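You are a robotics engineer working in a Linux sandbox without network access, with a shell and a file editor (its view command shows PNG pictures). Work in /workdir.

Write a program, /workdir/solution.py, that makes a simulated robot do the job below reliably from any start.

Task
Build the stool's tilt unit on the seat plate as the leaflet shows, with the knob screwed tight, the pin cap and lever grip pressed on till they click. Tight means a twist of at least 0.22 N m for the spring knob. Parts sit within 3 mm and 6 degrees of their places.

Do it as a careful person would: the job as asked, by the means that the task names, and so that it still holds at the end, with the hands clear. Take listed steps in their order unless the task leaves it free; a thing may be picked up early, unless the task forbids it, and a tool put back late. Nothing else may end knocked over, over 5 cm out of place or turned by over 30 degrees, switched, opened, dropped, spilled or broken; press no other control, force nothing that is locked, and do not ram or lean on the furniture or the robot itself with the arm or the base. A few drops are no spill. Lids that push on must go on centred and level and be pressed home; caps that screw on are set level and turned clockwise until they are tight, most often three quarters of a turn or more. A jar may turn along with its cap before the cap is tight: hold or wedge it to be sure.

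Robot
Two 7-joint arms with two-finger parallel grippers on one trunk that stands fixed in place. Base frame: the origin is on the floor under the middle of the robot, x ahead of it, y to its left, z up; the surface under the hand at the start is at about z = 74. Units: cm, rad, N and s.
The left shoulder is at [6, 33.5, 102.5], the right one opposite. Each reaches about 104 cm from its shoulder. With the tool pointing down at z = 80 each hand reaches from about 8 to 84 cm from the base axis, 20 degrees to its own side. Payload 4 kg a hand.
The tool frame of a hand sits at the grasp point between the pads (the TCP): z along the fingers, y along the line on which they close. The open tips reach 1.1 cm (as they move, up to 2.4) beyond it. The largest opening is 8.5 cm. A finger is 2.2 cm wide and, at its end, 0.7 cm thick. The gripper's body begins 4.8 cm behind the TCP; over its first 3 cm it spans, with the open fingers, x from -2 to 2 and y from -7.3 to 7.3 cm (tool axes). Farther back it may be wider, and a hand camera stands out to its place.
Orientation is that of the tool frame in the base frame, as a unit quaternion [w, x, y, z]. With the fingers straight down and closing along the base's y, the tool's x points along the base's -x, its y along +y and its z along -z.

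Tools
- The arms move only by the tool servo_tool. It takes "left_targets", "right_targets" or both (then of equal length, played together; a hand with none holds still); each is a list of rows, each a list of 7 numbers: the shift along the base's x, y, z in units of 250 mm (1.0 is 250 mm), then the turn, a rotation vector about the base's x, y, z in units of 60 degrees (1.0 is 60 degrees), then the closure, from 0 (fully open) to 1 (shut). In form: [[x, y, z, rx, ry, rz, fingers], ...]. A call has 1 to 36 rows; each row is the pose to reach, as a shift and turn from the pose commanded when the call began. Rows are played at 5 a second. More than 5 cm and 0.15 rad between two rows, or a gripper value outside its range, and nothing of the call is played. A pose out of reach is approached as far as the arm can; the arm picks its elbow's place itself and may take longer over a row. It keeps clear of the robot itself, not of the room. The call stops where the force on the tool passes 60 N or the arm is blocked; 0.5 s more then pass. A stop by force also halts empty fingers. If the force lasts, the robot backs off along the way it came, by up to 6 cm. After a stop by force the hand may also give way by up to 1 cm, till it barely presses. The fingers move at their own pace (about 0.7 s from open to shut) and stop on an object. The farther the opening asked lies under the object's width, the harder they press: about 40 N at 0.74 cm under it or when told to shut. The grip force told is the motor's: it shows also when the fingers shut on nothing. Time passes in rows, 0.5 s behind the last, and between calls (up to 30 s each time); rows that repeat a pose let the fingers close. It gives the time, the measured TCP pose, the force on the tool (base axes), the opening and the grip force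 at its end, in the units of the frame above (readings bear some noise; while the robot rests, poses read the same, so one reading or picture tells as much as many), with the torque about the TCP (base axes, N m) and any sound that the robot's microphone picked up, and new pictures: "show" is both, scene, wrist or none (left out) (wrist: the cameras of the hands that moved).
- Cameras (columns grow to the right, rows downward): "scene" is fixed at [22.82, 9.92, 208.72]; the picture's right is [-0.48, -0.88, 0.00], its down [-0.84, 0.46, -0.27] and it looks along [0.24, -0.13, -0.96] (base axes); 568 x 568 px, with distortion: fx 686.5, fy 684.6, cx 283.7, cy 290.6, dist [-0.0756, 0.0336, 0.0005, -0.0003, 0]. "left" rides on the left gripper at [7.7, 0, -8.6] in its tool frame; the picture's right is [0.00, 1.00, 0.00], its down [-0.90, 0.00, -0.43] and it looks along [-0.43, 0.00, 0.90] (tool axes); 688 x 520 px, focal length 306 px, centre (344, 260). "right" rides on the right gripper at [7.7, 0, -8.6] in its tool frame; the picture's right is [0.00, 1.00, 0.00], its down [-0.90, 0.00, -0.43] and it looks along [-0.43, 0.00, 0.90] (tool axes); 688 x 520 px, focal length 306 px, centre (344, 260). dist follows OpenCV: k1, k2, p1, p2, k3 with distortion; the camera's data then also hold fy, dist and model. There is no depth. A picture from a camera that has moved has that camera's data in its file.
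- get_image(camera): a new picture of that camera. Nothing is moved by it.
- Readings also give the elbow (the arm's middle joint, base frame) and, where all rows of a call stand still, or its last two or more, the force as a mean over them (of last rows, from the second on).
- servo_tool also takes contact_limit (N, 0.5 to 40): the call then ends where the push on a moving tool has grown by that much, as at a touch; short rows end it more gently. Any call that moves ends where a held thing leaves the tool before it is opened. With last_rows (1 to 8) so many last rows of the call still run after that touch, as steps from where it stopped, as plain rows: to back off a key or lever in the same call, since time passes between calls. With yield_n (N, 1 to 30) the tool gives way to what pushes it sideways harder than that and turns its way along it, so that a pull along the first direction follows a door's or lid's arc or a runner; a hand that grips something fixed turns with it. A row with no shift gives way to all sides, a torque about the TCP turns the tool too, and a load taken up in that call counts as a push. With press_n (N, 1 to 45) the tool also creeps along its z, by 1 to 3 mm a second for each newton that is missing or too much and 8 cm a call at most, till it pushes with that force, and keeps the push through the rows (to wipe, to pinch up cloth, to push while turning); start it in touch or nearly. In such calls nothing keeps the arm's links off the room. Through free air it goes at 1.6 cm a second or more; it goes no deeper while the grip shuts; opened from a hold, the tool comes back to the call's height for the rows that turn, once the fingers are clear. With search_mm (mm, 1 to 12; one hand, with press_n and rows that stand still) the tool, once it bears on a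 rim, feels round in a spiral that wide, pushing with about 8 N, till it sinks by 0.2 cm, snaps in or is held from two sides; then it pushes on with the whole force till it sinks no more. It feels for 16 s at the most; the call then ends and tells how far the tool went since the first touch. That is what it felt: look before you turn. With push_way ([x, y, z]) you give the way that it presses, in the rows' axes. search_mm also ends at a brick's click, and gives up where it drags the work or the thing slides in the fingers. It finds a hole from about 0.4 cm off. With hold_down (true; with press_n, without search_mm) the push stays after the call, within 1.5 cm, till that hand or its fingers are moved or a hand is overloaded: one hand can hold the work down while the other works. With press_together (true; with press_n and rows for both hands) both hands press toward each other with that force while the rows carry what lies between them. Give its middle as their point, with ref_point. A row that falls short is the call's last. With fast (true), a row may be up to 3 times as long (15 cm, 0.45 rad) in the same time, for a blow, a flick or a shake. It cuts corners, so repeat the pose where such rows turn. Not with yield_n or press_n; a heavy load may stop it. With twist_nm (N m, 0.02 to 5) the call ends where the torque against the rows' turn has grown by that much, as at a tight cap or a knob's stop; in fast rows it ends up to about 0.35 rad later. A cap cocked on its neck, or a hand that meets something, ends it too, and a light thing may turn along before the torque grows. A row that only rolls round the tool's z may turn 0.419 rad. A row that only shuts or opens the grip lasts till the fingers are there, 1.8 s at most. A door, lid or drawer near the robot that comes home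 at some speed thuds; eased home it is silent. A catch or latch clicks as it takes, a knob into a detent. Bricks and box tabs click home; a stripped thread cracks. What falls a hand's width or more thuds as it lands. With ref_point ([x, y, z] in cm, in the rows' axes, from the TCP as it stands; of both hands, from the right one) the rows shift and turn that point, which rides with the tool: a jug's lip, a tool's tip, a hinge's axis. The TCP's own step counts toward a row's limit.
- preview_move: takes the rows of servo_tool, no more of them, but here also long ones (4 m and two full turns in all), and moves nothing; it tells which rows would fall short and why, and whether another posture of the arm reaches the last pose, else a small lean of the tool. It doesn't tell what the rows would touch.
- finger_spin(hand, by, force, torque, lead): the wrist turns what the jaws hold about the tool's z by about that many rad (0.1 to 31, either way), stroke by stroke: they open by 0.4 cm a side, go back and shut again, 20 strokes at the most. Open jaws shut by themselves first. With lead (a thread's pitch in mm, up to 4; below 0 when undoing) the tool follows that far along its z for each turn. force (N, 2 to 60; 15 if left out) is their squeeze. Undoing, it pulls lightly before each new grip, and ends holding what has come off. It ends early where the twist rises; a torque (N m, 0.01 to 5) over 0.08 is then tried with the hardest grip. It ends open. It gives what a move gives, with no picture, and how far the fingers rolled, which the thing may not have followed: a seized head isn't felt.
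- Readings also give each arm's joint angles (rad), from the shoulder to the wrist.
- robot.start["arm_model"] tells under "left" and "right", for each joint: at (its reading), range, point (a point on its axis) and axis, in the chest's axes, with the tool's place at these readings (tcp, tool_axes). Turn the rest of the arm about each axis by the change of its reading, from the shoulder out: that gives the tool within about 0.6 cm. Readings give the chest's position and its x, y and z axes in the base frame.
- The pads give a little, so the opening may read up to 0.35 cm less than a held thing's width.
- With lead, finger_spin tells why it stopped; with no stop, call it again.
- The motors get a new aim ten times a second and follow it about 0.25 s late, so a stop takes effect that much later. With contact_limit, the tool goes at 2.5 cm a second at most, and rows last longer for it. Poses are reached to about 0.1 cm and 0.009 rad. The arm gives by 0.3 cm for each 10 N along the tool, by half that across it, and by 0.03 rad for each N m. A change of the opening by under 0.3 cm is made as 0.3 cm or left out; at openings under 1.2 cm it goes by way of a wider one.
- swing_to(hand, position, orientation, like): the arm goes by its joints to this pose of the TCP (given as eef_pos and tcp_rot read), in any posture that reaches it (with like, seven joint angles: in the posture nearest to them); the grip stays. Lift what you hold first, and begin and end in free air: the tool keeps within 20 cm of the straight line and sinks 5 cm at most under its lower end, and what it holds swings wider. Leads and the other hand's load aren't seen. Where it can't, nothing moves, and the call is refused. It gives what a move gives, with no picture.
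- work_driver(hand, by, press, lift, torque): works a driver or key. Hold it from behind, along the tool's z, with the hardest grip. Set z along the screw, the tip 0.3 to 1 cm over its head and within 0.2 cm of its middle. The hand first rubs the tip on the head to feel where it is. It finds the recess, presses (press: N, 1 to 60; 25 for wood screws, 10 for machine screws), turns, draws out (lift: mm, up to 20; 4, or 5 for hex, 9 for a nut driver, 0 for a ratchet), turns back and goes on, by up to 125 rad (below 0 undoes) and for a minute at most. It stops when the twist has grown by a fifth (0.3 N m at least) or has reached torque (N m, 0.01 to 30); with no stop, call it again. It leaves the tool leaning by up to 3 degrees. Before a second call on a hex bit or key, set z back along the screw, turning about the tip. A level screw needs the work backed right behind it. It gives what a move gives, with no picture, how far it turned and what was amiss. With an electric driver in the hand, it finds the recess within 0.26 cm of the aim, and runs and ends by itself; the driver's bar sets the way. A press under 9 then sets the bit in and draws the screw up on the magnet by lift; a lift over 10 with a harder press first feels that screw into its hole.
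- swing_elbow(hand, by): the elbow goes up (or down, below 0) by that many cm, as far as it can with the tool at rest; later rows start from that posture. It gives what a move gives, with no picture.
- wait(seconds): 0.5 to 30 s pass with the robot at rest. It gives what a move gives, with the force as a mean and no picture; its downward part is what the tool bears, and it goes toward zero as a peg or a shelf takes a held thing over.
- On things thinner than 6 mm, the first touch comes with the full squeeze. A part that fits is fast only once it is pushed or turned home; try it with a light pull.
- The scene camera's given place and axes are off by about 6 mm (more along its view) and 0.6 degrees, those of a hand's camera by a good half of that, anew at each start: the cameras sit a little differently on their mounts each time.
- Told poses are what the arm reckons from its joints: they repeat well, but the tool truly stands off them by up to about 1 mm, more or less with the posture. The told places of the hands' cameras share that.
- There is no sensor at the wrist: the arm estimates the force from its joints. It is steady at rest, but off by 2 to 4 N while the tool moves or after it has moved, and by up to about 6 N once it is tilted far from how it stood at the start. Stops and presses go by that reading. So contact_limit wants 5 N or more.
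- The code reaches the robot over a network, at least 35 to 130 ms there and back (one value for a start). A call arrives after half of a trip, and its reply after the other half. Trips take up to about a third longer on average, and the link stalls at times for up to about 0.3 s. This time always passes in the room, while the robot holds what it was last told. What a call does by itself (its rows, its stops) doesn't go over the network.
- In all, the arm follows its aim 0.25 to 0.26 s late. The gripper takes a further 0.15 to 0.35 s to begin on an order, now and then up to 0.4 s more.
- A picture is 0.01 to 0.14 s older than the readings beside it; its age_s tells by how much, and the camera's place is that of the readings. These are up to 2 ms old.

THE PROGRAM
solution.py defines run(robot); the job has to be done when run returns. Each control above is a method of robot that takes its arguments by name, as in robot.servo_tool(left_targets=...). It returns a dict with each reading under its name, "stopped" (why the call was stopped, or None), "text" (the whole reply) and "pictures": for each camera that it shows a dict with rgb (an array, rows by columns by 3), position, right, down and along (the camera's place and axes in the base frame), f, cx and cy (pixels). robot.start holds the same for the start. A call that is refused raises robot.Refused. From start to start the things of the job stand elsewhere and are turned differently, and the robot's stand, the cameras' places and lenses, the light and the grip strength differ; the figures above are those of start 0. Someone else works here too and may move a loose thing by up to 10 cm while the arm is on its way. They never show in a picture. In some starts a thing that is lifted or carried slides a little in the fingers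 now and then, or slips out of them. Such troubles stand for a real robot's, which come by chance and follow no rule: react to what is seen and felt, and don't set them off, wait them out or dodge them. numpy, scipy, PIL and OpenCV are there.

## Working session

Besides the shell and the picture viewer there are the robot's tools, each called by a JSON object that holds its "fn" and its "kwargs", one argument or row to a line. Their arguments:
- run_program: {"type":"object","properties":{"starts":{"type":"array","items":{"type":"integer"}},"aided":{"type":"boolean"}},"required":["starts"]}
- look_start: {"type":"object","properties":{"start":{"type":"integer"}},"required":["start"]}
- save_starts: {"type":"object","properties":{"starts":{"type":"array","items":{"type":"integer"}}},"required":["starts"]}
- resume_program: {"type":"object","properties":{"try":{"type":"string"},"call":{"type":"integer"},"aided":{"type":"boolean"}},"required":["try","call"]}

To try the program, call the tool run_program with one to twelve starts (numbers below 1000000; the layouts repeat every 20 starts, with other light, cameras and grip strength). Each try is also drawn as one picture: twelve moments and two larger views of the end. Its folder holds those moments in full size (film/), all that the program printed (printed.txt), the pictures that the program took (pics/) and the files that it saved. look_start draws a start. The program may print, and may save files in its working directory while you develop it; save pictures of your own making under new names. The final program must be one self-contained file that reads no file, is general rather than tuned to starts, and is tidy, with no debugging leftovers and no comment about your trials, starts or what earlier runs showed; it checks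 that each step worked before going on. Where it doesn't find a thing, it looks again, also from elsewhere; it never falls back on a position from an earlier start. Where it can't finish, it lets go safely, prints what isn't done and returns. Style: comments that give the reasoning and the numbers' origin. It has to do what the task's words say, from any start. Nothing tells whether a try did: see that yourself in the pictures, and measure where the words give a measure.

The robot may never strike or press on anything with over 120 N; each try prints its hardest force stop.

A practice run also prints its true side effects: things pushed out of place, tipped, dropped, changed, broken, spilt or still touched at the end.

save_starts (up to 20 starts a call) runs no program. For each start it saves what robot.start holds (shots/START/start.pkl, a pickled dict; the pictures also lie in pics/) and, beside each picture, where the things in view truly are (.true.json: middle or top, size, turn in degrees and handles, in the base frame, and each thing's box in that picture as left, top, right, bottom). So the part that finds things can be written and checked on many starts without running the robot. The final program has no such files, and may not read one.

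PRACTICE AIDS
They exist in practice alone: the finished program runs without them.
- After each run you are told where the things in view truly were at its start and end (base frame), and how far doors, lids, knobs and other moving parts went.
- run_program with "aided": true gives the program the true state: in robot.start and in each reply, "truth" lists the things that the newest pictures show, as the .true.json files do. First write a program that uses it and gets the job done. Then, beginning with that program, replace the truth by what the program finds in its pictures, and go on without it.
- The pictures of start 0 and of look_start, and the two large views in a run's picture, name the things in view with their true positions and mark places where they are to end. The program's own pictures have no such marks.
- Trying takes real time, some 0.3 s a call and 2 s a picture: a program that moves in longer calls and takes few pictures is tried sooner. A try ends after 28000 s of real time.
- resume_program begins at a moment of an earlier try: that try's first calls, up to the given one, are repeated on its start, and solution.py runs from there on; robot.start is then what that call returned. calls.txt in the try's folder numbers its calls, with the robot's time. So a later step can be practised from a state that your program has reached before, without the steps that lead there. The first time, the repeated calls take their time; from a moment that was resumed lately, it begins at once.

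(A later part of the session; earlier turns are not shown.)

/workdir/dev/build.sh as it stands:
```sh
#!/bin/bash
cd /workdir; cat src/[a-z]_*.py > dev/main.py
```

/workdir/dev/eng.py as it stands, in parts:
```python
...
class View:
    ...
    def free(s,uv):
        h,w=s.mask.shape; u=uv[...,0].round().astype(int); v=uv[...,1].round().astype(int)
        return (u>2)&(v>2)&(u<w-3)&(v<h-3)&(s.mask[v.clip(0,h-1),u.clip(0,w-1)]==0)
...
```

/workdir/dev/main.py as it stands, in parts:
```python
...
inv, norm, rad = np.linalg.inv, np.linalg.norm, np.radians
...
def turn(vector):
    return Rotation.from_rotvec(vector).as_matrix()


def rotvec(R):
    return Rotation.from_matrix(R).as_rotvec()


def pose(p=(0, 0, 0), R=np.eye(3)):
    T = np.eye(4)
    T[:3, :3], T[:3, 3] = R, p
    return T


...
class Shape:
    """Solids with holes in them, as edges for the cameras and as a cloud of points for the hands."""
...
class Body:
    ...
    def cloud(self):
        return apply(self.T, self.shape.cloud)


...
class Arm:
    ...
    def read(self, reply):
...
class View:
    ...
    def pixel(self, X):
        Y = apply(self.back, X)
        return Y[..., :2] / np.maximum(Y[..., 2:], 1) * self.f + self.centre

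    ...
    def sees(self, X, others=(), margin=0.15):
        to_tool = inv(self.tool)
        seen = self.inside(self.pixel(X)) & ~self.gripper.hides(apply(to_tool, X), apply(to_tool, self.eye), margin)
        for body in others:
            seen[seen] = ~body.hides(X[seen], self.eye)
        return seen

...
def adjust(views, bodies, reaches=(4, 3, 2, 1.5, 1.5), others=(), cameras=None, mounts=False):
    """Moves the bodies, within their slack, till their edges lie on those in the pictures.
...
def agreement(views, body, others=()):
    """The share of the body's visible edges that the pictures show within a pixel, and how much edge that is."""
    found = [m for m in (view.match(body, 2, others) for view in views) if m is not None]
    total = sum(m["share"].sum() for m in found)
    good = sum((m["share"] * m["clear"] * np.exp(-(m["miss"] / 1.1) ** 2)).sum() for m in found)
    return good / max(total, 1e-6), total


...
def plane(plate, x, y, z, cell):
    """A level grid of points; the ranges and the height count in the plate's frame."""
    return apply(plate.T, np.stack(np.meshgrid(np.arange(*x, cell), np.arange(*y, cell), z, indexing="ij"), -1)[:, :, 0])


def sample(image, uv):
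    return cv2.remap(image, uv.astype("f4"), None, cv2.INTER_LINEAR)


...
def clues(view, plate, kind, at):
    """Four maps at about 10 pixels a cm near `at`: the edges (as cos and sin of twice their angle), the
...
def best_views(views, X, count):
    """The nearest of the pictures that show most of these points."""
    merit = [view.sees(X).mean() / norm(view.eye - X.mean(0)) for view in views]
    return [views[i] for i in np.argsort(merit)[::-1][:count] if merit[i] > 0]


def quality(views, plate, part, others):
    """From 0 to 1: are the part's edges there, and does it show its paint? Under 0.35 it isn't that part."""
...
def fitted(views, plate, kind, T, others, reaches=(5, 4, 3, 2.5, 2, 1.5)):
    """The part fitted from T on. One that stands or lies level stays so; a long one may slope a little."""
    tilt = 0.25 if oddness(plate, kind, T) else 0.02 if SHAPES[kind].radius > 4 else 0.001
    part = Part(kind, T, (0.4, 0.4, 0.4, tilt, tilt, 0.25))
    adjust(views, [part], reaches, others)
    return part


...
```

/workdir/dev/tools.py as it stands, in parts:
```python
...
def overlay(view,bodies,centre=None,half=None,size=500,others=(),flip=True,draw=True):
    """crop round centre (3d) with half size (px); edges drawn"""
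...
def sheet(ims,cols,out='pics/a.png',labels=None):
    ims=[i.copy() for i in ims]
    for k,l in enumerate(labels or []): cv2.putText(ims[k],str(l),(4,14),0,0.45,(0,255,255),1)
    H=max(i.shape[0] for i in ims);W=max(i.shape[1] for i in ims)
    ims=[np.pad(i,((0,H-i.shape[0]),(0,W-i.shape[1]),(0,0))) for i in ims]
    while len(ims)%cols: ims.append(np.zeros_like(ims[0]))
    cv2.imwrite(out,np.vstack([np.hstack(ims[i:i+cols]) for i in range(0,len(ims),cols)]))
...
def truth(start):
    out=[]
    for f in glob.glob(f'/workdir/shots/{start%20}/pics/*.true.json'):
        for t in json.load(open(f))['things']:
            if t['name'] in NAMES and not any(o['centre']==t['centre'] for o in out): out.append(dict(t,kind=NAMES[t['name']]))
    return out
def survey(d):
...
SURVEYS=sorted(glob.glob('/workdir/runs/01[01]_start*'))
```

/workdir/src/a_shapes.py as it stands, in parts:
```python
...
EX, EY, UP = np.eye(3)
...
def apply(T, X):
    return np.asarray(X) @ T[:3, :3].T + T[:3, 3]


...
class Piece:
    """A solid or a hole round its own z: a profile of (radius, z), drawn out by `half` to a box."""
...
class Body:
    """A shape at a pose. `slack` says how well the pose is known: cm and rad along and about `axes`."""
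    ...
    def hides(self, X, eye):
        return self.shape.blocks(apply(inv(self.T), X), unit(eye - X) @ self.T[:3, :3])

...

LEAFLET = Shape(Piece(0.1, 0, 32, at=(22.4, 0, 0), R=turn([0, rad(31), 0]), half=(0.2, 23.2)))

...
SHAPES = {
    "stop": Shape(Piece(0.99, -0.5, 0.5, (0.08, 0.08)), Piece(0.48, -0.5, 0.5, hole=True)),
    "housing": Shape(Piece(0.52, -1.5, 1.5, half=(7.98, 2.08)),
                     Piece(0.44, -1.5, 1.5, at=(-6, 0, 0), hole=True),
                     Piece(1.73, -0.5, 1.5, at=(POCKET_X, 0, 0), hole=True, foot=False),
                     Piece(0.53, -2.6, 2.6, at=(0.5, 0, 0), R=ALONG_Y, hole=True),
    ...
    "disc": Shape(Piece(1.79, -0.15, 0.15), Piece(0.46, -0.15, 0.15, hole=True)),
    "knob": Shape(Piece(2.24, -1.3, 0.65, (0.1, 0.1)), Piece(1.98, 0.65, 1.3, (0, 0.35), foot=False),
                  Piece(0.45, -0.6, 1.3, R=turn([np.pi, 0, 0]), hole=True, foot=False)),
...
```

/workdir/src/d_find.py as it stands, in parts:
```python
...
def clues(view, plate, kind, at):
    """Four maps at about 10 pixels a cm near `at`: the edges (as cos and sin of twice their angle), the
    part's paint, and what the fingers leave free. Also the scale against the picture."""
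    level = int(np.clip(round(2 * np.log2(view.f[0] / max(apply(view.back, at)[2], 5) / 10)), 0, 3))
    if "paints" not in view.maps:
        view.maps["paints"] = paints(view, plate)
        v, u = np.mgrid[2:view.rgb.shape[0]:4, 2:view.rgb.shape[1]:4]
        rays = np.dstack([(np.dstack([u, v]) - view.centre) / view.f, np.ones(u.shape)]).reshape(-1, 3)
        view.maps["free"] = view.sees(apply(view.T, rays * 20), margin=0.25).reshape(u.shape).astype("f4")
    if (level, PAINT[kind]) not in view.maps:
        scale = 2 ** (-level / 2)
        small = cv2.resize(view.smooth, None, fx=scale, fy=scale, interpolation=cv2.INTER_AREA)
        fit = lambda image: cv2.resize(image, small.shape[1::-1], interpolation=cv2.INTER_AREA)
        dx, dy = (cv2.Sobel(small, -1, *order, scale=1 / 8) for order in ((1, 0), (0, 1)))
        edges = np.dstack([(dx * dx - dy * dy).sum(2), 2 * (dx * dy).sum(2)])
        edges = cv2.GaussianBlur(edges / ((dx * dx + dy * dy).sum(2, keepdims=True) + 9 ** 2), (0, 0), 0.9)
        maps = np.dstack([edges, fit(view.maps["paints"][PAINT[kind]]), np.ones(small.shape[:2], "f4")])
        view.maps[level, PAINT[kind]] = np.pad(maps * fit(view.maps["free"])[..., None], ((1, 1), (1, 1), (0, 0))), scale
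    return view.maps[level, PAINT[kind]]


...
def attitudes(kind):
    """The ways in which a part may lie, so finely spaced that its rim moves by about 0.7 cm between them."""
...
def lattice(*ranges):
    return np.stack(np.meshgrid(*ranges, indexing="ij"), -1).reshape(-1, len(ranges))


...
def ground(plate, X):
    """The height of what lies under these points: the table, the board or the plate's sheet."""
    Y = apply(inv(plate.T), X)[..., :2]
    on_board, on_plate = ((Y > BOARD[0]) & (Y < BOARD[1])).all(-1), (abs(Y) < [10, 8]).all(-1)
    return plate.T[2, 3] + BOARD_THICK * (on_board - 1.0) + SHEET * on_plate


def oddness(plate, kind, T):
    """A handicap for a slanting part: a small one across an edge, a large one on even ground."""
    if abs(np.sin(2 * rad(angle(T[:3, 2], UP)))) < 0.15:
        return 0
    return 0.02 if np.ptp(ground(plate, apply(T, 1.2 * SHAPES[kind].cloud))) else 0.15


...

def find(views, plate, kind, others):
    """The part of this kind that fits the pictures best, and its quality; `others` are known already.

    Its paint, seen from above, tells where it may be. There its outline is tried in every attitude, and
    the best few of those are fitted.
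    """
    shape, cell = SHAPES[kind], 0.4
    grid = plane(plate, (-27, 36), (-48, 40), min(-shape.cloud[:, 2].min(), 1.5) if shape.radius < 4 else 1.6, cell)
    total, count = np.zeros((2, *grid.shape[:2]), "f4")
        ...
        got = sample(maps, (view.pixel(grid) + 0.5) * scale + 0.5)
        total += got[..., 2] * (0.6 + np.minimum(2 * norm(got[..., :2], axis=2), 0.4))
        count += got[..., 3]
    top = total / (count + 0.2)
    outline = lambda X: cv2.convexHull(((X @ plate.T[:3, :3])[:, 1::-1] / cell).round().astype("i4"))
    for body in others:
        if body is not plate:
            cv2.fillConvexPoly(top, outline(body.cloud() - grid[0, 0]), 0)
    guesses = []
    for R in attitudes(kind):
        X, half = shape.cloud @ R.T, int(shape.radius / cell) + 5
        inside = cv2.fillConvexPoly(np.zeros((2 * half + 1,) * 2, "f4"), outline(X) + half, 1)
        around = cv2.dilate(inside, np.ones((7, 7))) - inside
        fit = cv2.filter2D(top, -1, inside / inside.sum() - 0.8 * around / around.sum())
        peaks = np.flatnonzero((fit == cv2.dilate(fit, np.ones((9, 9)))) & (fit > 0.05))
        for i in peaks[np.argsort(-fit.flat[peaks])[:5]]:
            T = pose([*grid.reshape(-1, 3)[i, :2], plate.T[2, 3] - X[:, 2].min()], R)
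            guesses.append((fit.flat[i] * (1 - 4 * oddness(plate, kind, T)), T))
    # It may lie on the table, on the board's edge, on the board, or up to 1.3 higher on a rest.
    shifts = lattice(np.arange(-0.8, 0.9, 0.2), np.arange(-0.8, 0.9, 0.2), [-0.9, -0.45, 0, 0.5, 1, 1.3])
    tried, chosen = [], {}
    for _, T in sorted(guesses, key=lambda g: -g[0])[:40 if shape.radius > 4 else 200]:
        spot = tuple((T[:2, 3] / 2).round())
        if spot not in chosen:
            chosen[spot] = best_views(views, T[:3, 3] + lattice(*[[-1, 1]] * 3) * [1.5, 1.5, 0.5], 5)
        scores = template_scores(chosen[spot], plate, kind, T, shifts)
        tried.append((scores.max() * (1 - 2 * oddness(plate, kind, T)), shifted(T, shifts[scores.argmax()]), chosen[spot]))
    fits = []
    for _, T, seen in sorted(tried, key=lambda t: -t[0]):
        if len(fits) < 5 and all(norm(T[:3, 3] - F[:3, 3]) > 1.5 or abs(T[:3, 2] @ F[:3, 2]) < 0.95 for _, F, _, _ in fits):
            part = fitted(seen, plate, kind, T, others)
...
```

```bash
cd /workdir; cat > t9.py <<'E'
import sys; sys.path.insert(0,'dev')
from tools import *
from main import *
ims=[];lab=[]
for d in [SURVEYS[i] for i in (1,4,9)]:
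    views,plate,st=survey(d)
    for t in truth(st):
        if t['kind'] in ('sleeve','knob','spring') and t['tilt']==0:
            p=fitted(views,plate,t['kind'],pose(np.array(t['centre'])+[0,0,.08]),[plate])
            vs=best_views(views,p.cloud()[::9],5)
            print(st,t['kind'],p.T[:3,3]-t['centre'],agreement(vs,p),quality(vs,plate,p,[plate]))
            for v in vs[:3]:
                for dr in (0,1): ims.append(overlay(v,[p],size=300,draw=dr)); lab.append(f"{st} {t['kind']}")
sheet(ims[:42],6,labels=lab[:42])
E
python t9.py
```

```text
28 sleeve [-0.026  0.054  0.008] (np.float64(0.6089785069078836), np.float64(436.78933368591805)) 0.6089785069078836
28 spring [-0.082  0.022 -0.116] (np.float64(0.6128154286653162), np.float64(308.8921434303859)) 0.6128154286653162
28 knob [0.029 0.039 0.058] (np.float64(0.63504812593576), np.float64(154.84164549060608)) 0.63504812593576
24 sleeve [ 0.047  0.015 -0.059] (np.float64(0.660961283367629), np.float64(239.09775795605447)) 0.660961283367629
24 knob [ 0.04   0.043 -0.055] (np.float64(0.6327120819497457), np.float64(206.72586560340352)) 0.6327120819497457
34 sleeve [ 0.005 -0.035  0.087] (np.float64(0.634044342105231), np.float64(305.7033931797404)) 0.634044342105231
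34 spring [-0.063  0.006  0.003] (np.float64(0.5779519609234293), np.float64(373.81908215567745)) 0.5779519609234293
34 knob [ 0.184 -0.053  0.01 ] (np.float64(0.6714688714664272), np.float64(214.35665518412696)) 0.6714688714664272
```

View /workdir/pics/a.png

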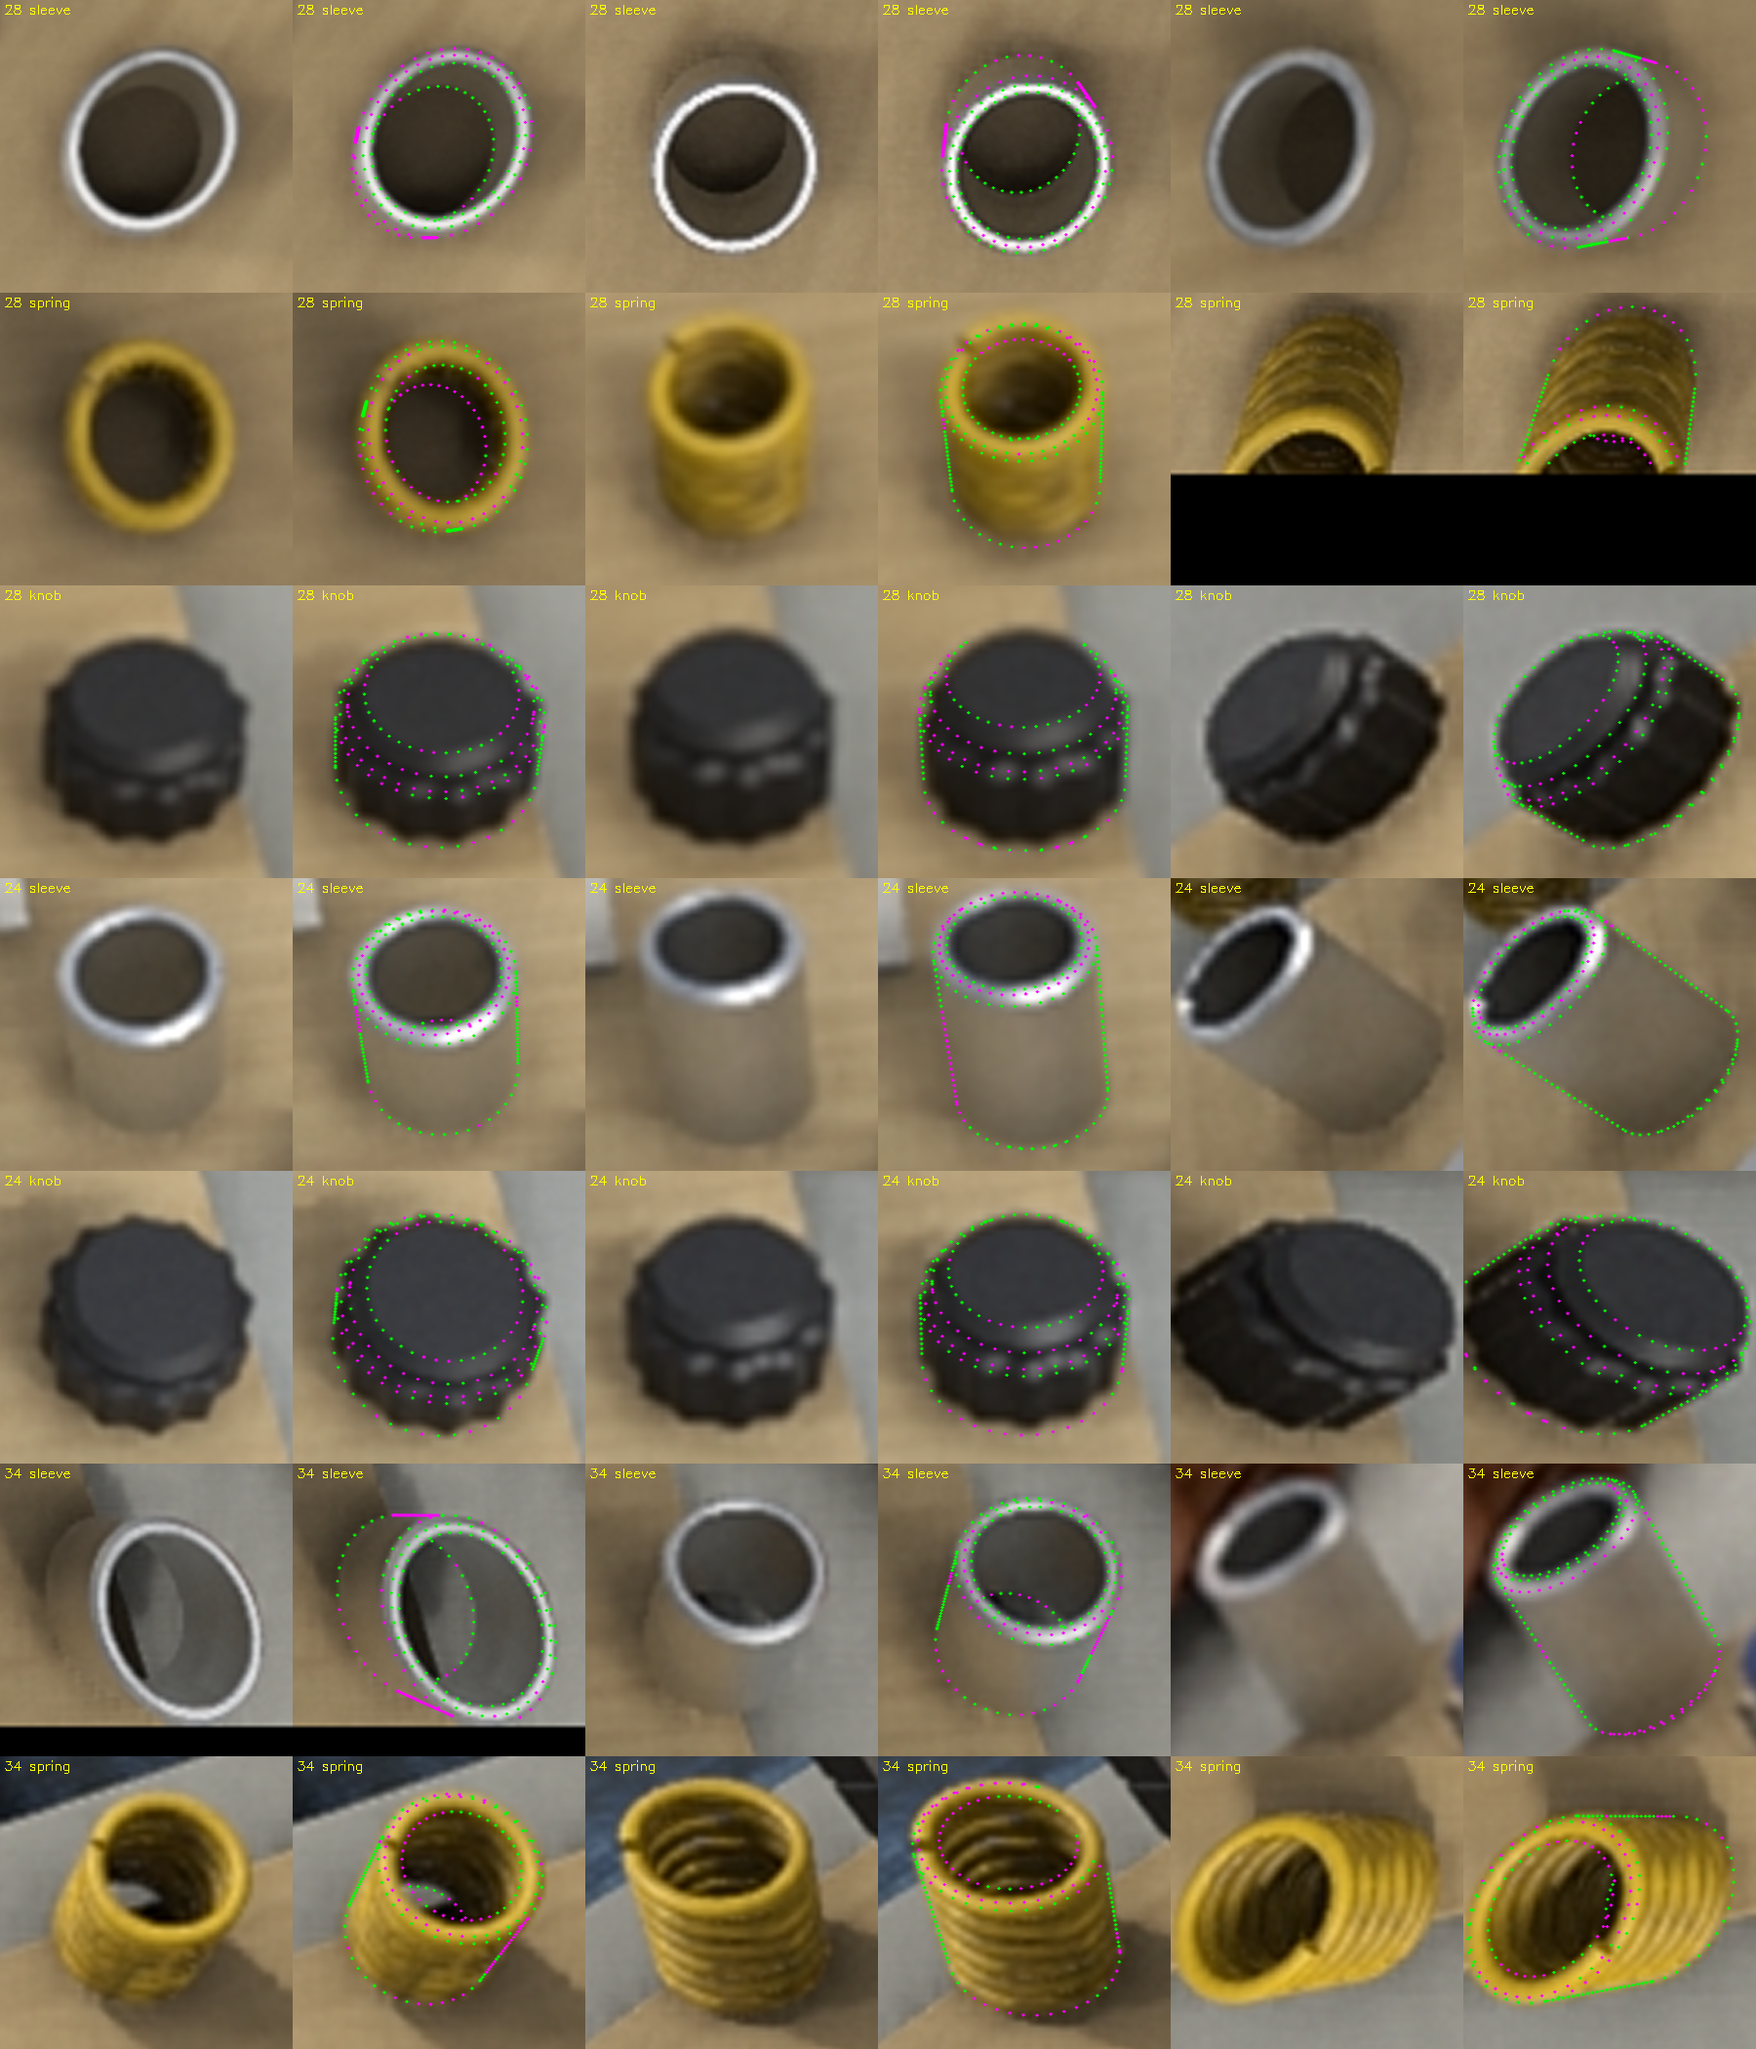

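```bash
cd /workdir; python - <<'E'
s=open('src/a_shapes.py').read()
s=s.replace('''Piece(2.24, -1.3, 0.65, (0.1, 0.1))''','''Piece(2.18, -1.3, 0.65, (0.05, 0.1))''')
open('src/a_shapes.py','w').write(s)
s=open('src/d_find.py').read()
s=s.replace('''    return 0.02 if np.ptp(ground(plate, apply(T, 1.2 * SHAPES[kind].cloud))) else 0.15
''','''    under = ground(plate, apply(T, 1.2 * SHAPES[kind].cloud)).max()
    return 0.02 if under > ground(plate, T[:3, 3] + lattice([-0.3, 0.3], [-0.3, 0.3], [0])).min() else 0.15
''').replace("a small one across an edge, a large one on even ground","a small one if its middle hangs over an edge, else a large one")
s=s.replace('''        view.maps["free"] = view.sees(apply(view.T, rays * 20), margin=0.25).reshape(u.shape).astype("f4")
''','''        free = view.sees(apply(view.T, rays * 20), margin=0.25)
        free &= ~Body(LEAFLET, plate.T).hides(apply(view.T, rays * 90), view.eye)
        view.maps["free"] = free.reshape(u.shape).astype("f4")
''').replace("and what the fingers leave free","and what fingers and leaflet leave free")
s=s.replace('''    guesses = []
    for R in attitudes(kind):''','''    guesses = {}
    for R in attitudes(kind):''')
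s=s.replace('''[:5]]:
            T = pose''','''[:12 if abs(R[2, 2]) > 0.99 else 4]]:
            T = pose''')
s=s.replace('''guesses.append((fit.flat[i] * (1 - 4 * oddness(plate, kind, T)), T))''','''guesses.setdefault(round(R[2, 2], 2), []).append((fit.flat[i] * (1 - 4 * oddness(plate, kind, T)), T))''')
s=s.replace('''    for _, T in sorted(guesses, key=lambda g: -g[0])[:40 if shape.radius > 4 else 200]:
''','''    for _, T in (g for alike in guesses.values() for g in sorted(alike, key=lambda g: -g[0])[:20 if kind == "housing" else 36]):
''')
open('src/d_find.py','w').write(s)
E
dev/build.sh; cat > t8all.sh <<'E'
export OMP_NUM_THREADS=1 OPENBLAS_NUM_THREADS=1
(python t8.py 23 24 27 35 28 20 > /tmp/a.txt) & sed 's/sheet(ims\[:48\],8,/sheet(ims[:48],8,"pics\/c.png",/' t8.py > /tmp/t8b.py; python /tmp/t8b.py 29 31 33 34 36 38; wait; cat /tmp/a.txt
E
bash t8all.sh
```

```text
29 23s  housing:0.83 stop:0.80 stop:0.77 stop:0.77 cap:0.63 spring:0.60[e0.31 t90/90 y1.0] pin:0.75 knob:0.64 grip:0.75 seat:0.79 disc:0.77 rod:0.74[e35.58 t91/90 y1.0] sleeve:0.27[e28.26 t0/0 y0.0]
31 21s  housing:0.81 stop:0.83 stop:0.83 stop:0.82 cap:0.64 spring:0.61 pin:0.71 knob:0.74 grip:0.82 seat:0.78 disc:0.76 rod:0.80[e37.77 t90/90 y1.0] sleeve:0.67
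33 19s  housing:0.78 stop:0.81 stop:0.79 stop:0.78 cap:0.66 spring:0.63 pin:0.74 knob:0.71 grip:0.76 seat:0.76 disc:0.75 rod:0.80[e37.36 t89/90 y1.0] sleeve:0.20[e39.61 t0/0 y-0.0]
34 19s  housing:0.78 stop:0.78 stop:0.79 stop:0.70 cap:0.57 spring:0.60[e0.30 t0/0 y-0.0] pin:0.69 knob:0.69 grip:0.73 seat:0.74 disc:0.77 rod:0.68[e35.03 t90/90 y1.0] sleeve:0.38[e56.59 t90/0 y1.0]
36 19s  housing:0.76 stop:0.80 stop:0.77 stop:0.64[e0.12 t28/15 y0.5] cap:0.55 spring:0.65 pin:0.59 knob:0.61[e0.58 t165/22 y0.3] grip:0.79 seat:0.58 disc:0.77 rod:0.74[e36.58 t90/90 y1.0] sleeve:0.35[e1.26 t0/0 y-0.0]
38 19s  housing:0.82 stop:0.81 stop:0.76 stop:0.73 cap:0.65 spring:0.67 pin:0.76 knob:0.73 grip:0.68 seat:0.77 disc:0.78 rod:0.75[e35.05 t90/90 y1.0] sleeve:0.24[e27.96 t0/0 y0.0]
23 23s  housing:0.83 stop:0.83 stop:0.71 stop:0.73 cap:0.66 spring:0.60[e0.29 t0/0 y-0.0] pin:0.75 knob:0.72 grip:0.81 seat:0.78 disc:0.78 rod:0.77[e34.94 t90/90 y1.0] sleeve:0.66
28 21s  housing:0.73 stop:0.80 stop:0.78 stop:0.74 cap:0.61 spring:0.61 pin:0.65 knob:0.62 grip:0.77 seat:0.65[e0.63 t154/28 y0.4] disc:0.72 rod:0.77[e35.62 t90/90 y1.0] sleeve:0.61
35 19s  housing:0.79 stop:0.80 stop:0.74 stop:0.74 cap:0.61 spring:0.68 pin:0.62 knob:0.70 grip:0.73 seat:0.61 disc:0.75 rod:0.76[e35.92 t89/90 y1.0] sleeve:0.36[e46.48 t90/0 y1.0]
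20 19s  housing:0.74 stop:0.79 stop:0.72 stop:0.69 cap:0.55 spring:0.62 pin:0.61 knob:0.65 grip:0.73 seat:0.57[e34.46 t180/0 y0.0] disc:0.52[e34.53 t0/0 y0.0] rod:0.73[e35.88 t90/90 y1.0] sleeve:0.60
24 19s  housing:0.81 stop:0.78 stop:0.78 stop:0.78 cap:0.61 spring:0.70 pin:0.72 knob:0.67 grip:0.76 seat:0.76 disc:0.78 rod:0.78[e35.90 t90/90 y1.0] sleeve:0.28[e25.50 t0/0 y0.0]
27 19s  housing:0.78 stop:0.79 stop:0.75 stop:0.70 cap:0.61 spring:0.64 pin:0.69 knob:0.69 grip:0.77 seat:0.73[e0.57 t160/21 y0.3] disc:0.76 rod:0.74[e36.58 t91/90 y1.0] sleeve:0.36[e40.55 t90/0 y1.0]
```

```bash
cd /workdir; cat > t9.py <<'E'
import sys; sys.path.insert(0,'dev')
from tools import *
from main import *
ims=[];lab=[]
for d in [SURVEYS[i] for i in (3,8)]:
    views,plate,st=survey(d)
    L=Body(LEAFLET,plate.T)
    for v in (views[2],views[4],views[7]):
        ims.append(overlay(v,[L],centre=apply(v.T,[0,0,30]),half=344,size=520)); lab.append('')
    for kind in ('seat','rod','sleeve'):
        grid = plane(plate, (-27, 36), (-48, 40), 1.6 if kind!='seat' else .7, .4)
        total, count = np.zeros((2, *grid.shape[:2]), "f4")
        for view in views:
            maps, scale = clues(view, plate, kind, apply(view.T, [0, 0, 30]))
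            got = sample(maps, (view.pixel(grid) + 0.5) * scale + 0.5)
            total += got[..., 2] * (0.6 + np.minimum(2 * norm(got[..., :2], axis=2), 0.4))
            count += got[..., 3]
        top = total / (count + 0.2)
        im=cv2.resize((top[::-1,::-1]*255).astype('u1'),None,fx=2.36,fy=2.36)
        ims.append(np.dstack([im]*3)); lab.append(kind)
sheet(ims,3,labels=lab)
E
python t9.py
```

```text
(no output)
```

View /workdir/pics/a.png

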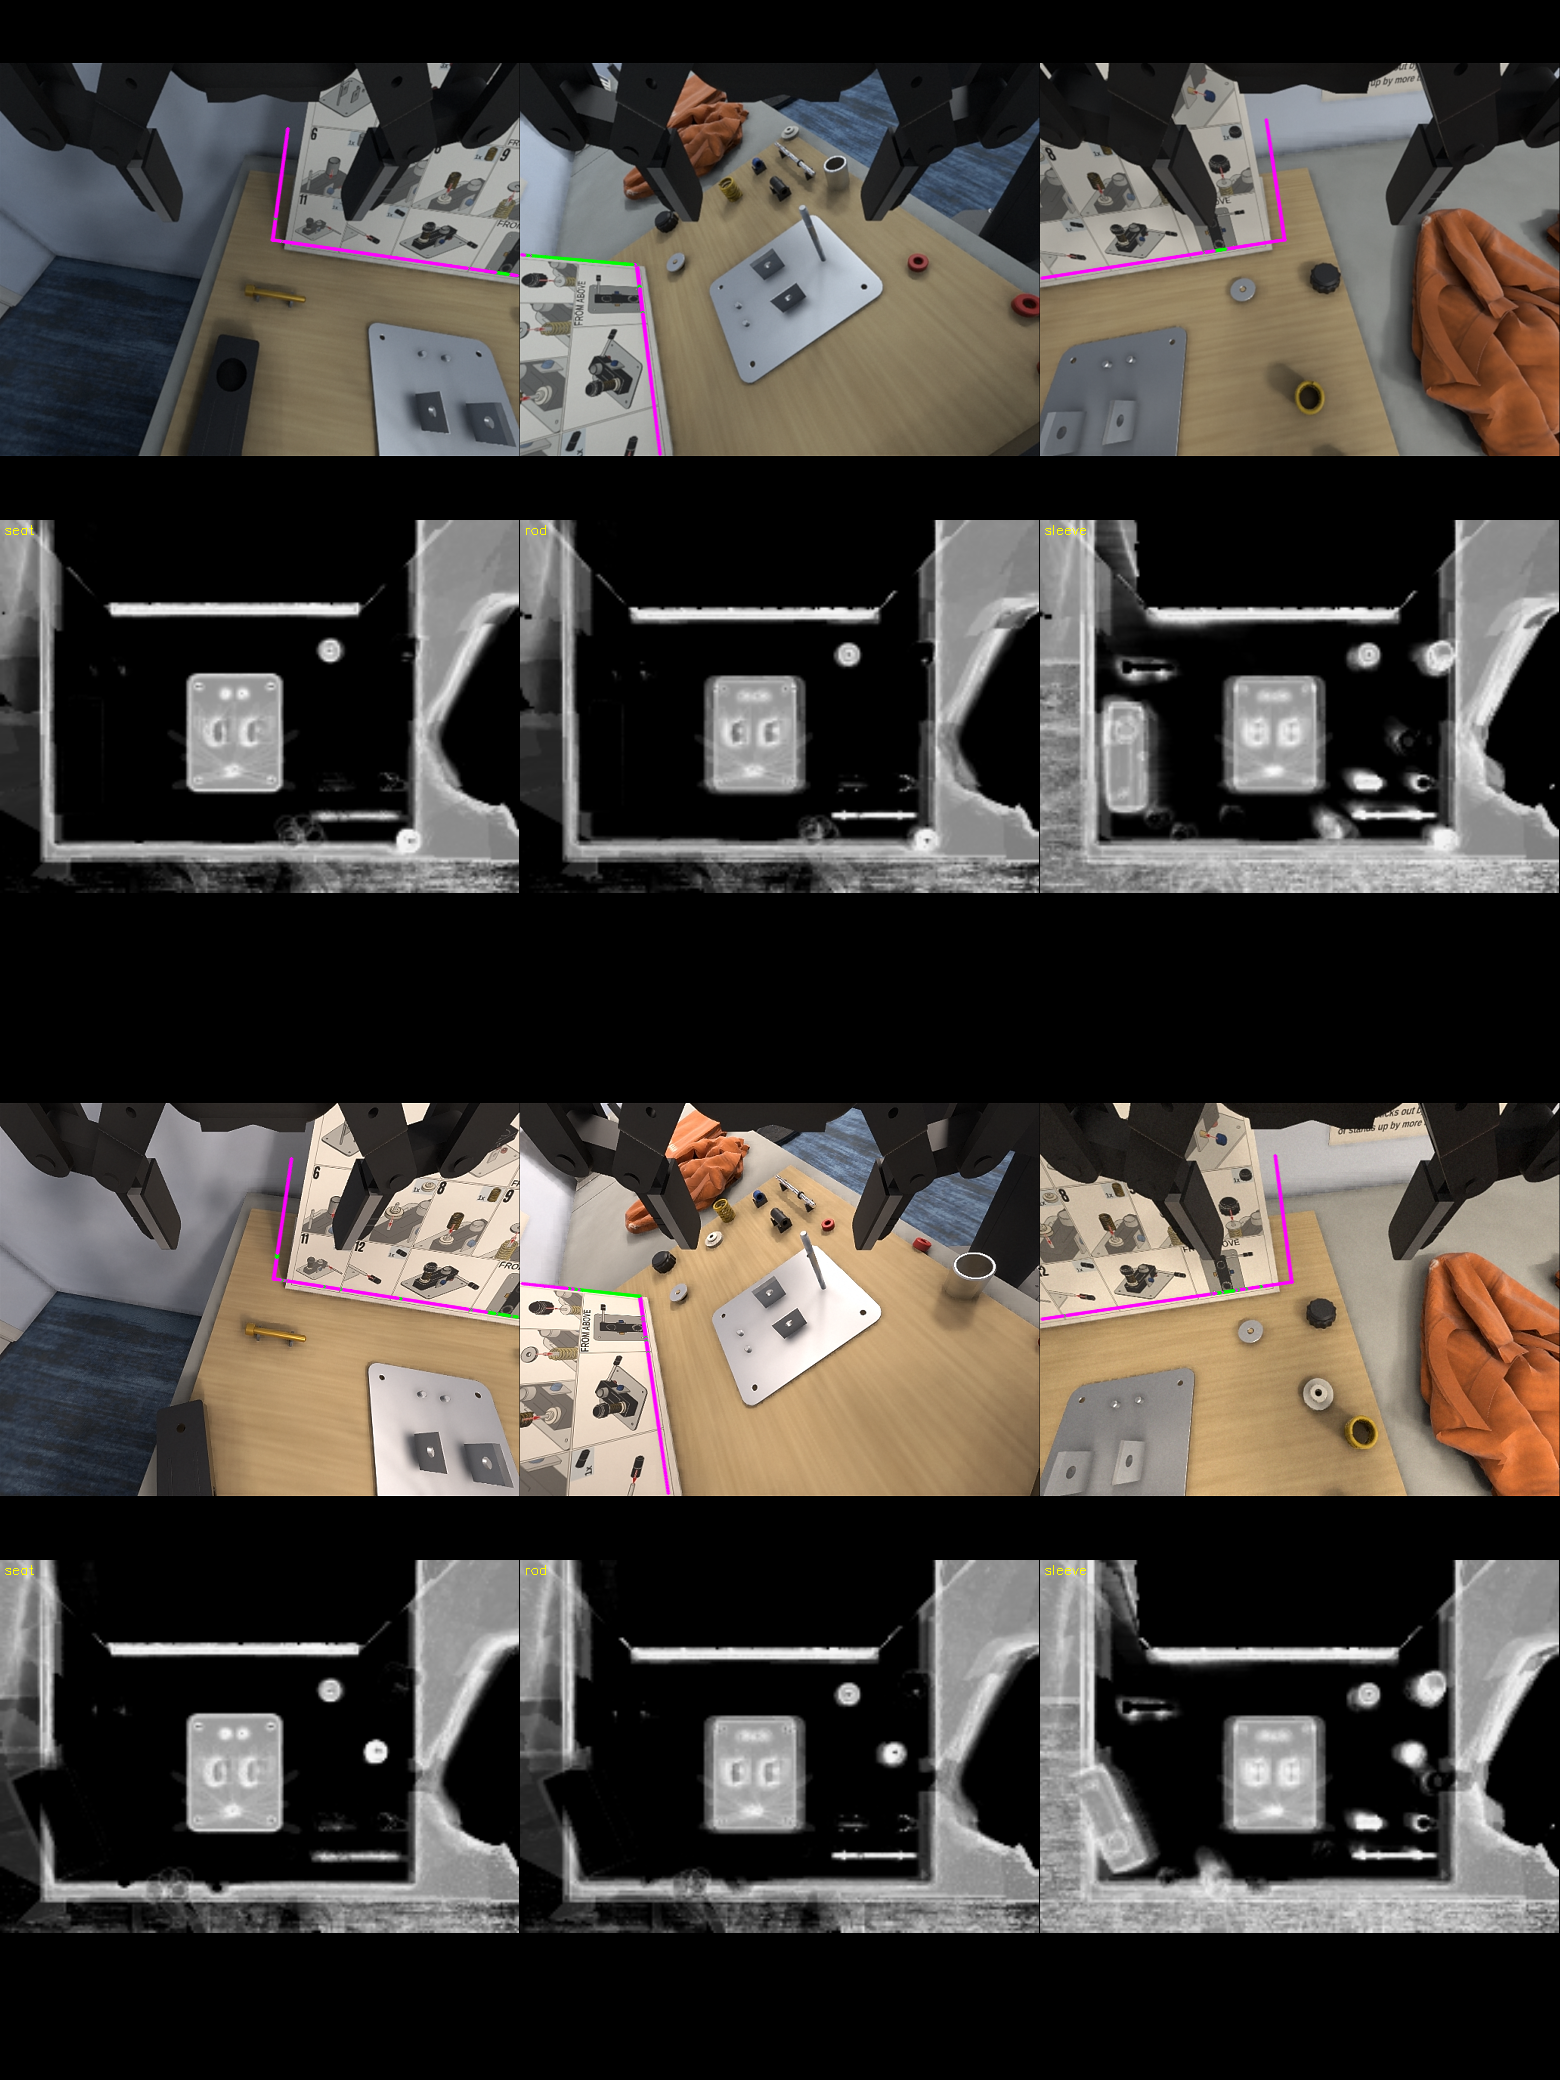

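```bash
cd /workdir; cat > t9.py <<'E'
import sys; sys.path.insert(0,'dev')
from tools import *
from main import *
views,plate,st=survey(SURVEYS[8])
ims=[]
# orthophotos at several heights to triangulate the leaflet's lower corners
for w,h in ((21,29.7),):
  best=[]
  for x0 in np.arange(20,23.1,.5):
    for z0 in (0,.5,1,1.5):
      for a in (20,25,30,35,40):
        L=Body(Shape(Piece(0.03,0,h,half=(0.02,w))) if not best else L.shape,plate.T@pose([x0,0,z0],turn([0,rad(a),0])),(.5,.1,.5,.001,.1,.001))
        adjust(views,[L],(6,4,2))
        best.append((agreement(views,L),(inv(plate.T)@L.T)))
  best.sort(key=lambda b:-b[0][0])
  for (q,n),T in best[:3]: print(w,q,n,T[:3,3],np.degrees(rotvec(T[:3,:3])))
L.T=plate.T@best[0][1]
sheet([overlay(v,[L],centre=apply(v.T,[0,0,30]),half=344,size=520) for v in (views[2],views[4],views[7])],3)
E
python t9.py
```

```text
21 0.9090323211026491 1138.3569836467575 [20.308  0.008  0.414] [-0.048 29.664 -0.045]
21 0.9086517588644957 1138.2507050580173 [20.311  0.008  0.411] [-0.05  29.589 -0.051]
21 0.9075032020803252 1138.4294805518196 [20.307  0.008  0.417] [-0.049 29.673 -0.045]
```

View /workdir/pics/a.png

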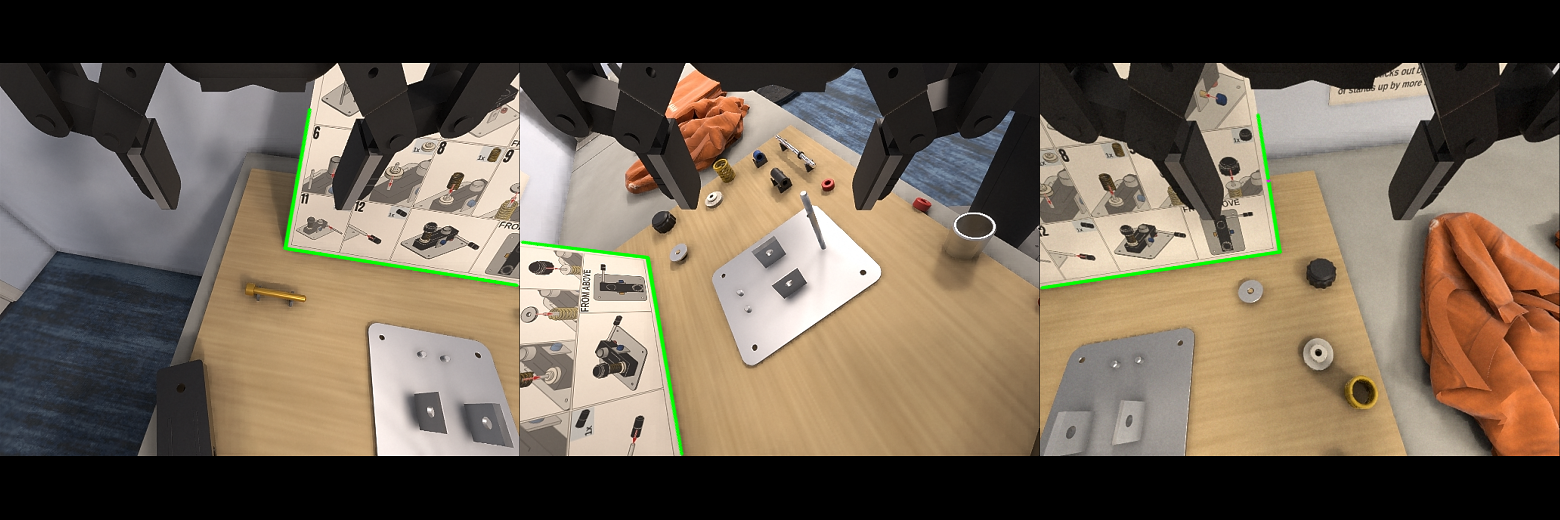

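```bash
cd /workdir; python - <<'E'
s=open('src/a_shapes.py').read()
s=s.replace('''LEAFLET = Shape(Piece(0.1, 0, 32, at=(22.4, 0, 0), R=turn([0, rad(31), 0]), half=(0.2, 23.2)))''',
'''LEAFLET = Shape(Piece(0.1, -0.6, 30.2, at=(20.3, 0, 0.4), R=turn([0, rad(30), 0]), half=(0.2, 21.3)))''')
open('src/a_shapes.py','w').write(s)
s=open('src/d_find.py').read()
i=s.index('def find('); j=s.index('    # It may lie on the table')
s=s[:i]+'''def guesses(views, plate, kind, others):
    """Rough poses of a part: for each attitude, where its paint and its rim show in a view from above.

    That view is the mean of the pictures, laid onto the level of the rim, where they all agree.
    """
    shape, cell, levels, found = SHAPES[kind], 0.4, {}, {}
    grid = plane(plate, (-26, 36), (-48, 38), 0, cell)
    hull = lambda X: cv2.convexHull(((X @ plate.T[:3, :3])[:, 1::-1] / cell).round().astype("i4"))
    unclaimed = np.ones(grid.shape[:2], "f4")
    for body in others:
        if body is not plate:
            cv2.fillConvexPoly(unclaimed, hull(body.cloud() - grid[0, 0]), 0)
    for R in attitudes(kind):
        X, half = shape.cloud @ R.T, int(shape.radius / cell) + 5
        wide = norm(X[:, :2], axis=1) > 0.9 * norm(X[:, :2], axis=1).max()
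        level = max(round(2 * ((X[wide, 2].max() if abs(R[2, 2]) > 0.99 else 0) - X[:, 2].min())) / 2, 1.5 * (shape.radius > 4))
        if level not in levels:
            total = 0
            for view in views:
                maps, scale = clues(view, plate, kind, apply(view.T, [0, 0, 30]))
                got = sample(maps, (view.pixel(grid + level * UP) + 0.5) * scale + 0.5)
                total = total + np.dstack([np.hypot(got[..., 0], got[..., 1]), got[..., 2:]])
            levels[level] = [total[..., k] / (total[..., 2] + 0.2) * unclaimed for k in (0, 1)]
        edge, paint = levels[level]
        inside = cv2.fillConvexPoly(np.zeros((2 * half + 1,) * 2, "f4"), hull(X) + half, 1)
        rim, around = inside - cv2.erode(inside, None), cv2.dilate(inside, None, iterations=3) - inside
        mean = lambda image, mask: cv2.filter2D(image, -1, mask / mask.sum())
        fit = mean(paint, inside) * (0.1 + mean(edge, rim) - mean(edge, around) + 0.3 * (1 - mean(paint, around)))
        peaks = np.flatnonzero((fit == cv2.dilate(fit, np.ones((9, 9)))) & (fit > 0.02))
        for i in peaks[np.argsort(-fit.flat[peaks])[:12 if abs(R[2, 2]) > 0.99 else 4]]:
            T = pose(grid.reshape(-1, 3)[i] - X[:, 2].min() * UP, R)
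            found.setdefault(round(R[2, 2], 2), []).append((fit.flat[i] * (1 - 4 * oddness(plate, kind, T)), T))
    return [T for alike in found.values() for _, T in sorted(alike, key=lambda g: -g[0])[:20 if kind == "housing" else 36]]


def find(views, plate, kind, others):
    """The part of this kind that fits the pictures best, and its quality; `others` are known already."""
'''+s[j:]
s=s.replace('''    for _, T in (g for alike in guesses.values() for g in sorted(alike, key=lambda g: -g[0])[:20 if kind == "housing" else 36]):
''','''    for T in guesses(views, plate, kind, others):
''')
open('src/d_find.py','w').write(s)
E
dev/build.sh; bash t8all.sh
```

```text
29 23s  housing:0.83 stop:0.80 stop:0.77 stop:0.80 cap:0.63 spring:0.60[e0.30 t90/90 y1.0] pin:0.75 knob:0.63 grip:0.75 seat:0.79 disc:0.77 rod:0.54 sleeve:0.66
31 22s  housing:0.81 stop:0.82 stop:0.83 stop:0.81 cap:0.64 spring:0.61 pin:0.70 knob:0.64 grip:0.82 seat:0.78 disc:0.77 rod:0.50 sleeve:0.67
33 21s  housing:0.78 stop:0.81 stop:0.79 stop:0.78 cap:0.66 spring:0.63 pin:0.74 knob:0.71 grip:0.76 seat:0.78 disc:0.75 rod:0.51 sleeve:0.68
34 22s  housing:0.78 stop:0.78 stop:0.78 stop:0.70 cap:0.57 spring:0.59[e0.30 t0/0 y-0.0] pin:0.69 knob:0.69 grip:0.73 seat:0.73 disc:0.77 rod:0.55 sleeve:0.63
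36 22s  housing:0.76 stop:0.80 stop:0.77 stop:0.64[e0.12 t28/15 y0.5] cap:0.55 spring:0.65 pin:0.59 knob:0.61[e0.58 t165/22 y0.3] grip:0.79 seat:0.58[e34.22 t180/0 y-0.0] disc:0.54[e34.11 t3/0 y0.1] rod:0.50 sleeve:0.59
38 23s  housing:0.82 stop:0.81 stop:0.76 stop:0.73 cap:0.65 spring:0.67 pin:0.77 knob:0.73 grip:0.68 seat:0.77 disc:0.79 rod:0.58 sleeve:0.70
23 24s  housing:0.83 stop:0.83 stop:0.71 stop:0.73 cap:0.66 spring:0.60 pin:0.75 knob:0.72 grip:0.82 seat:0.78 disc:0.78 rod:0.51 sleeve:0.66
28 22s  housing:0.73 stop:0.80 stop:0.80 stop:0.78 cap:0.61 spring:0.62 pin:0.65 knob:0.62 grip:0.72 seat:0.65[e0.63 t154/28 y0.4] disc:0.72 rod:0.45 sleeve:0.61
35 21s  housing:0.78 stop:0.80 stop:0.75 stop:0.67 cap:0.60 spring:0.68 pin:0.62 knob:0.73 grip:0.73 seat:0.60 disc:0.75 rod:0.71[e31.42 t90/90 y1.0] sleeve:0.62
20 22s  housing:0.74 stop:0.79 stop:0.73 stop:0.72 cap:0.55 spring:0.62 pin:0.62 knob:0.65 grip:0.72 seat:0.57[e34.46 t180/0 y0.0] disc:0.52[e34.53 t0/0 y0.0] rod:0.52 sleeve:0.59
24 22s  housing:0.81 stop:0.78 stop:0.73 stop:0.70 cap:0.61 spring:0.70 pin:0.71 knob:0.67 grip:0.76 seat:0.76 disc:0.78 rod:0.49 sleeve:0.66
27 22s  housing:0.78 stop:0.79 stop:0.75 stop:0.71 cap:0.61 spring:0.64 pin:0.69 knob:0.69 grip:0.77 seat:0.73[e0.57 t160/21 y0.3] disc:0.76 rod:0.55 sleeve:0.67
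```

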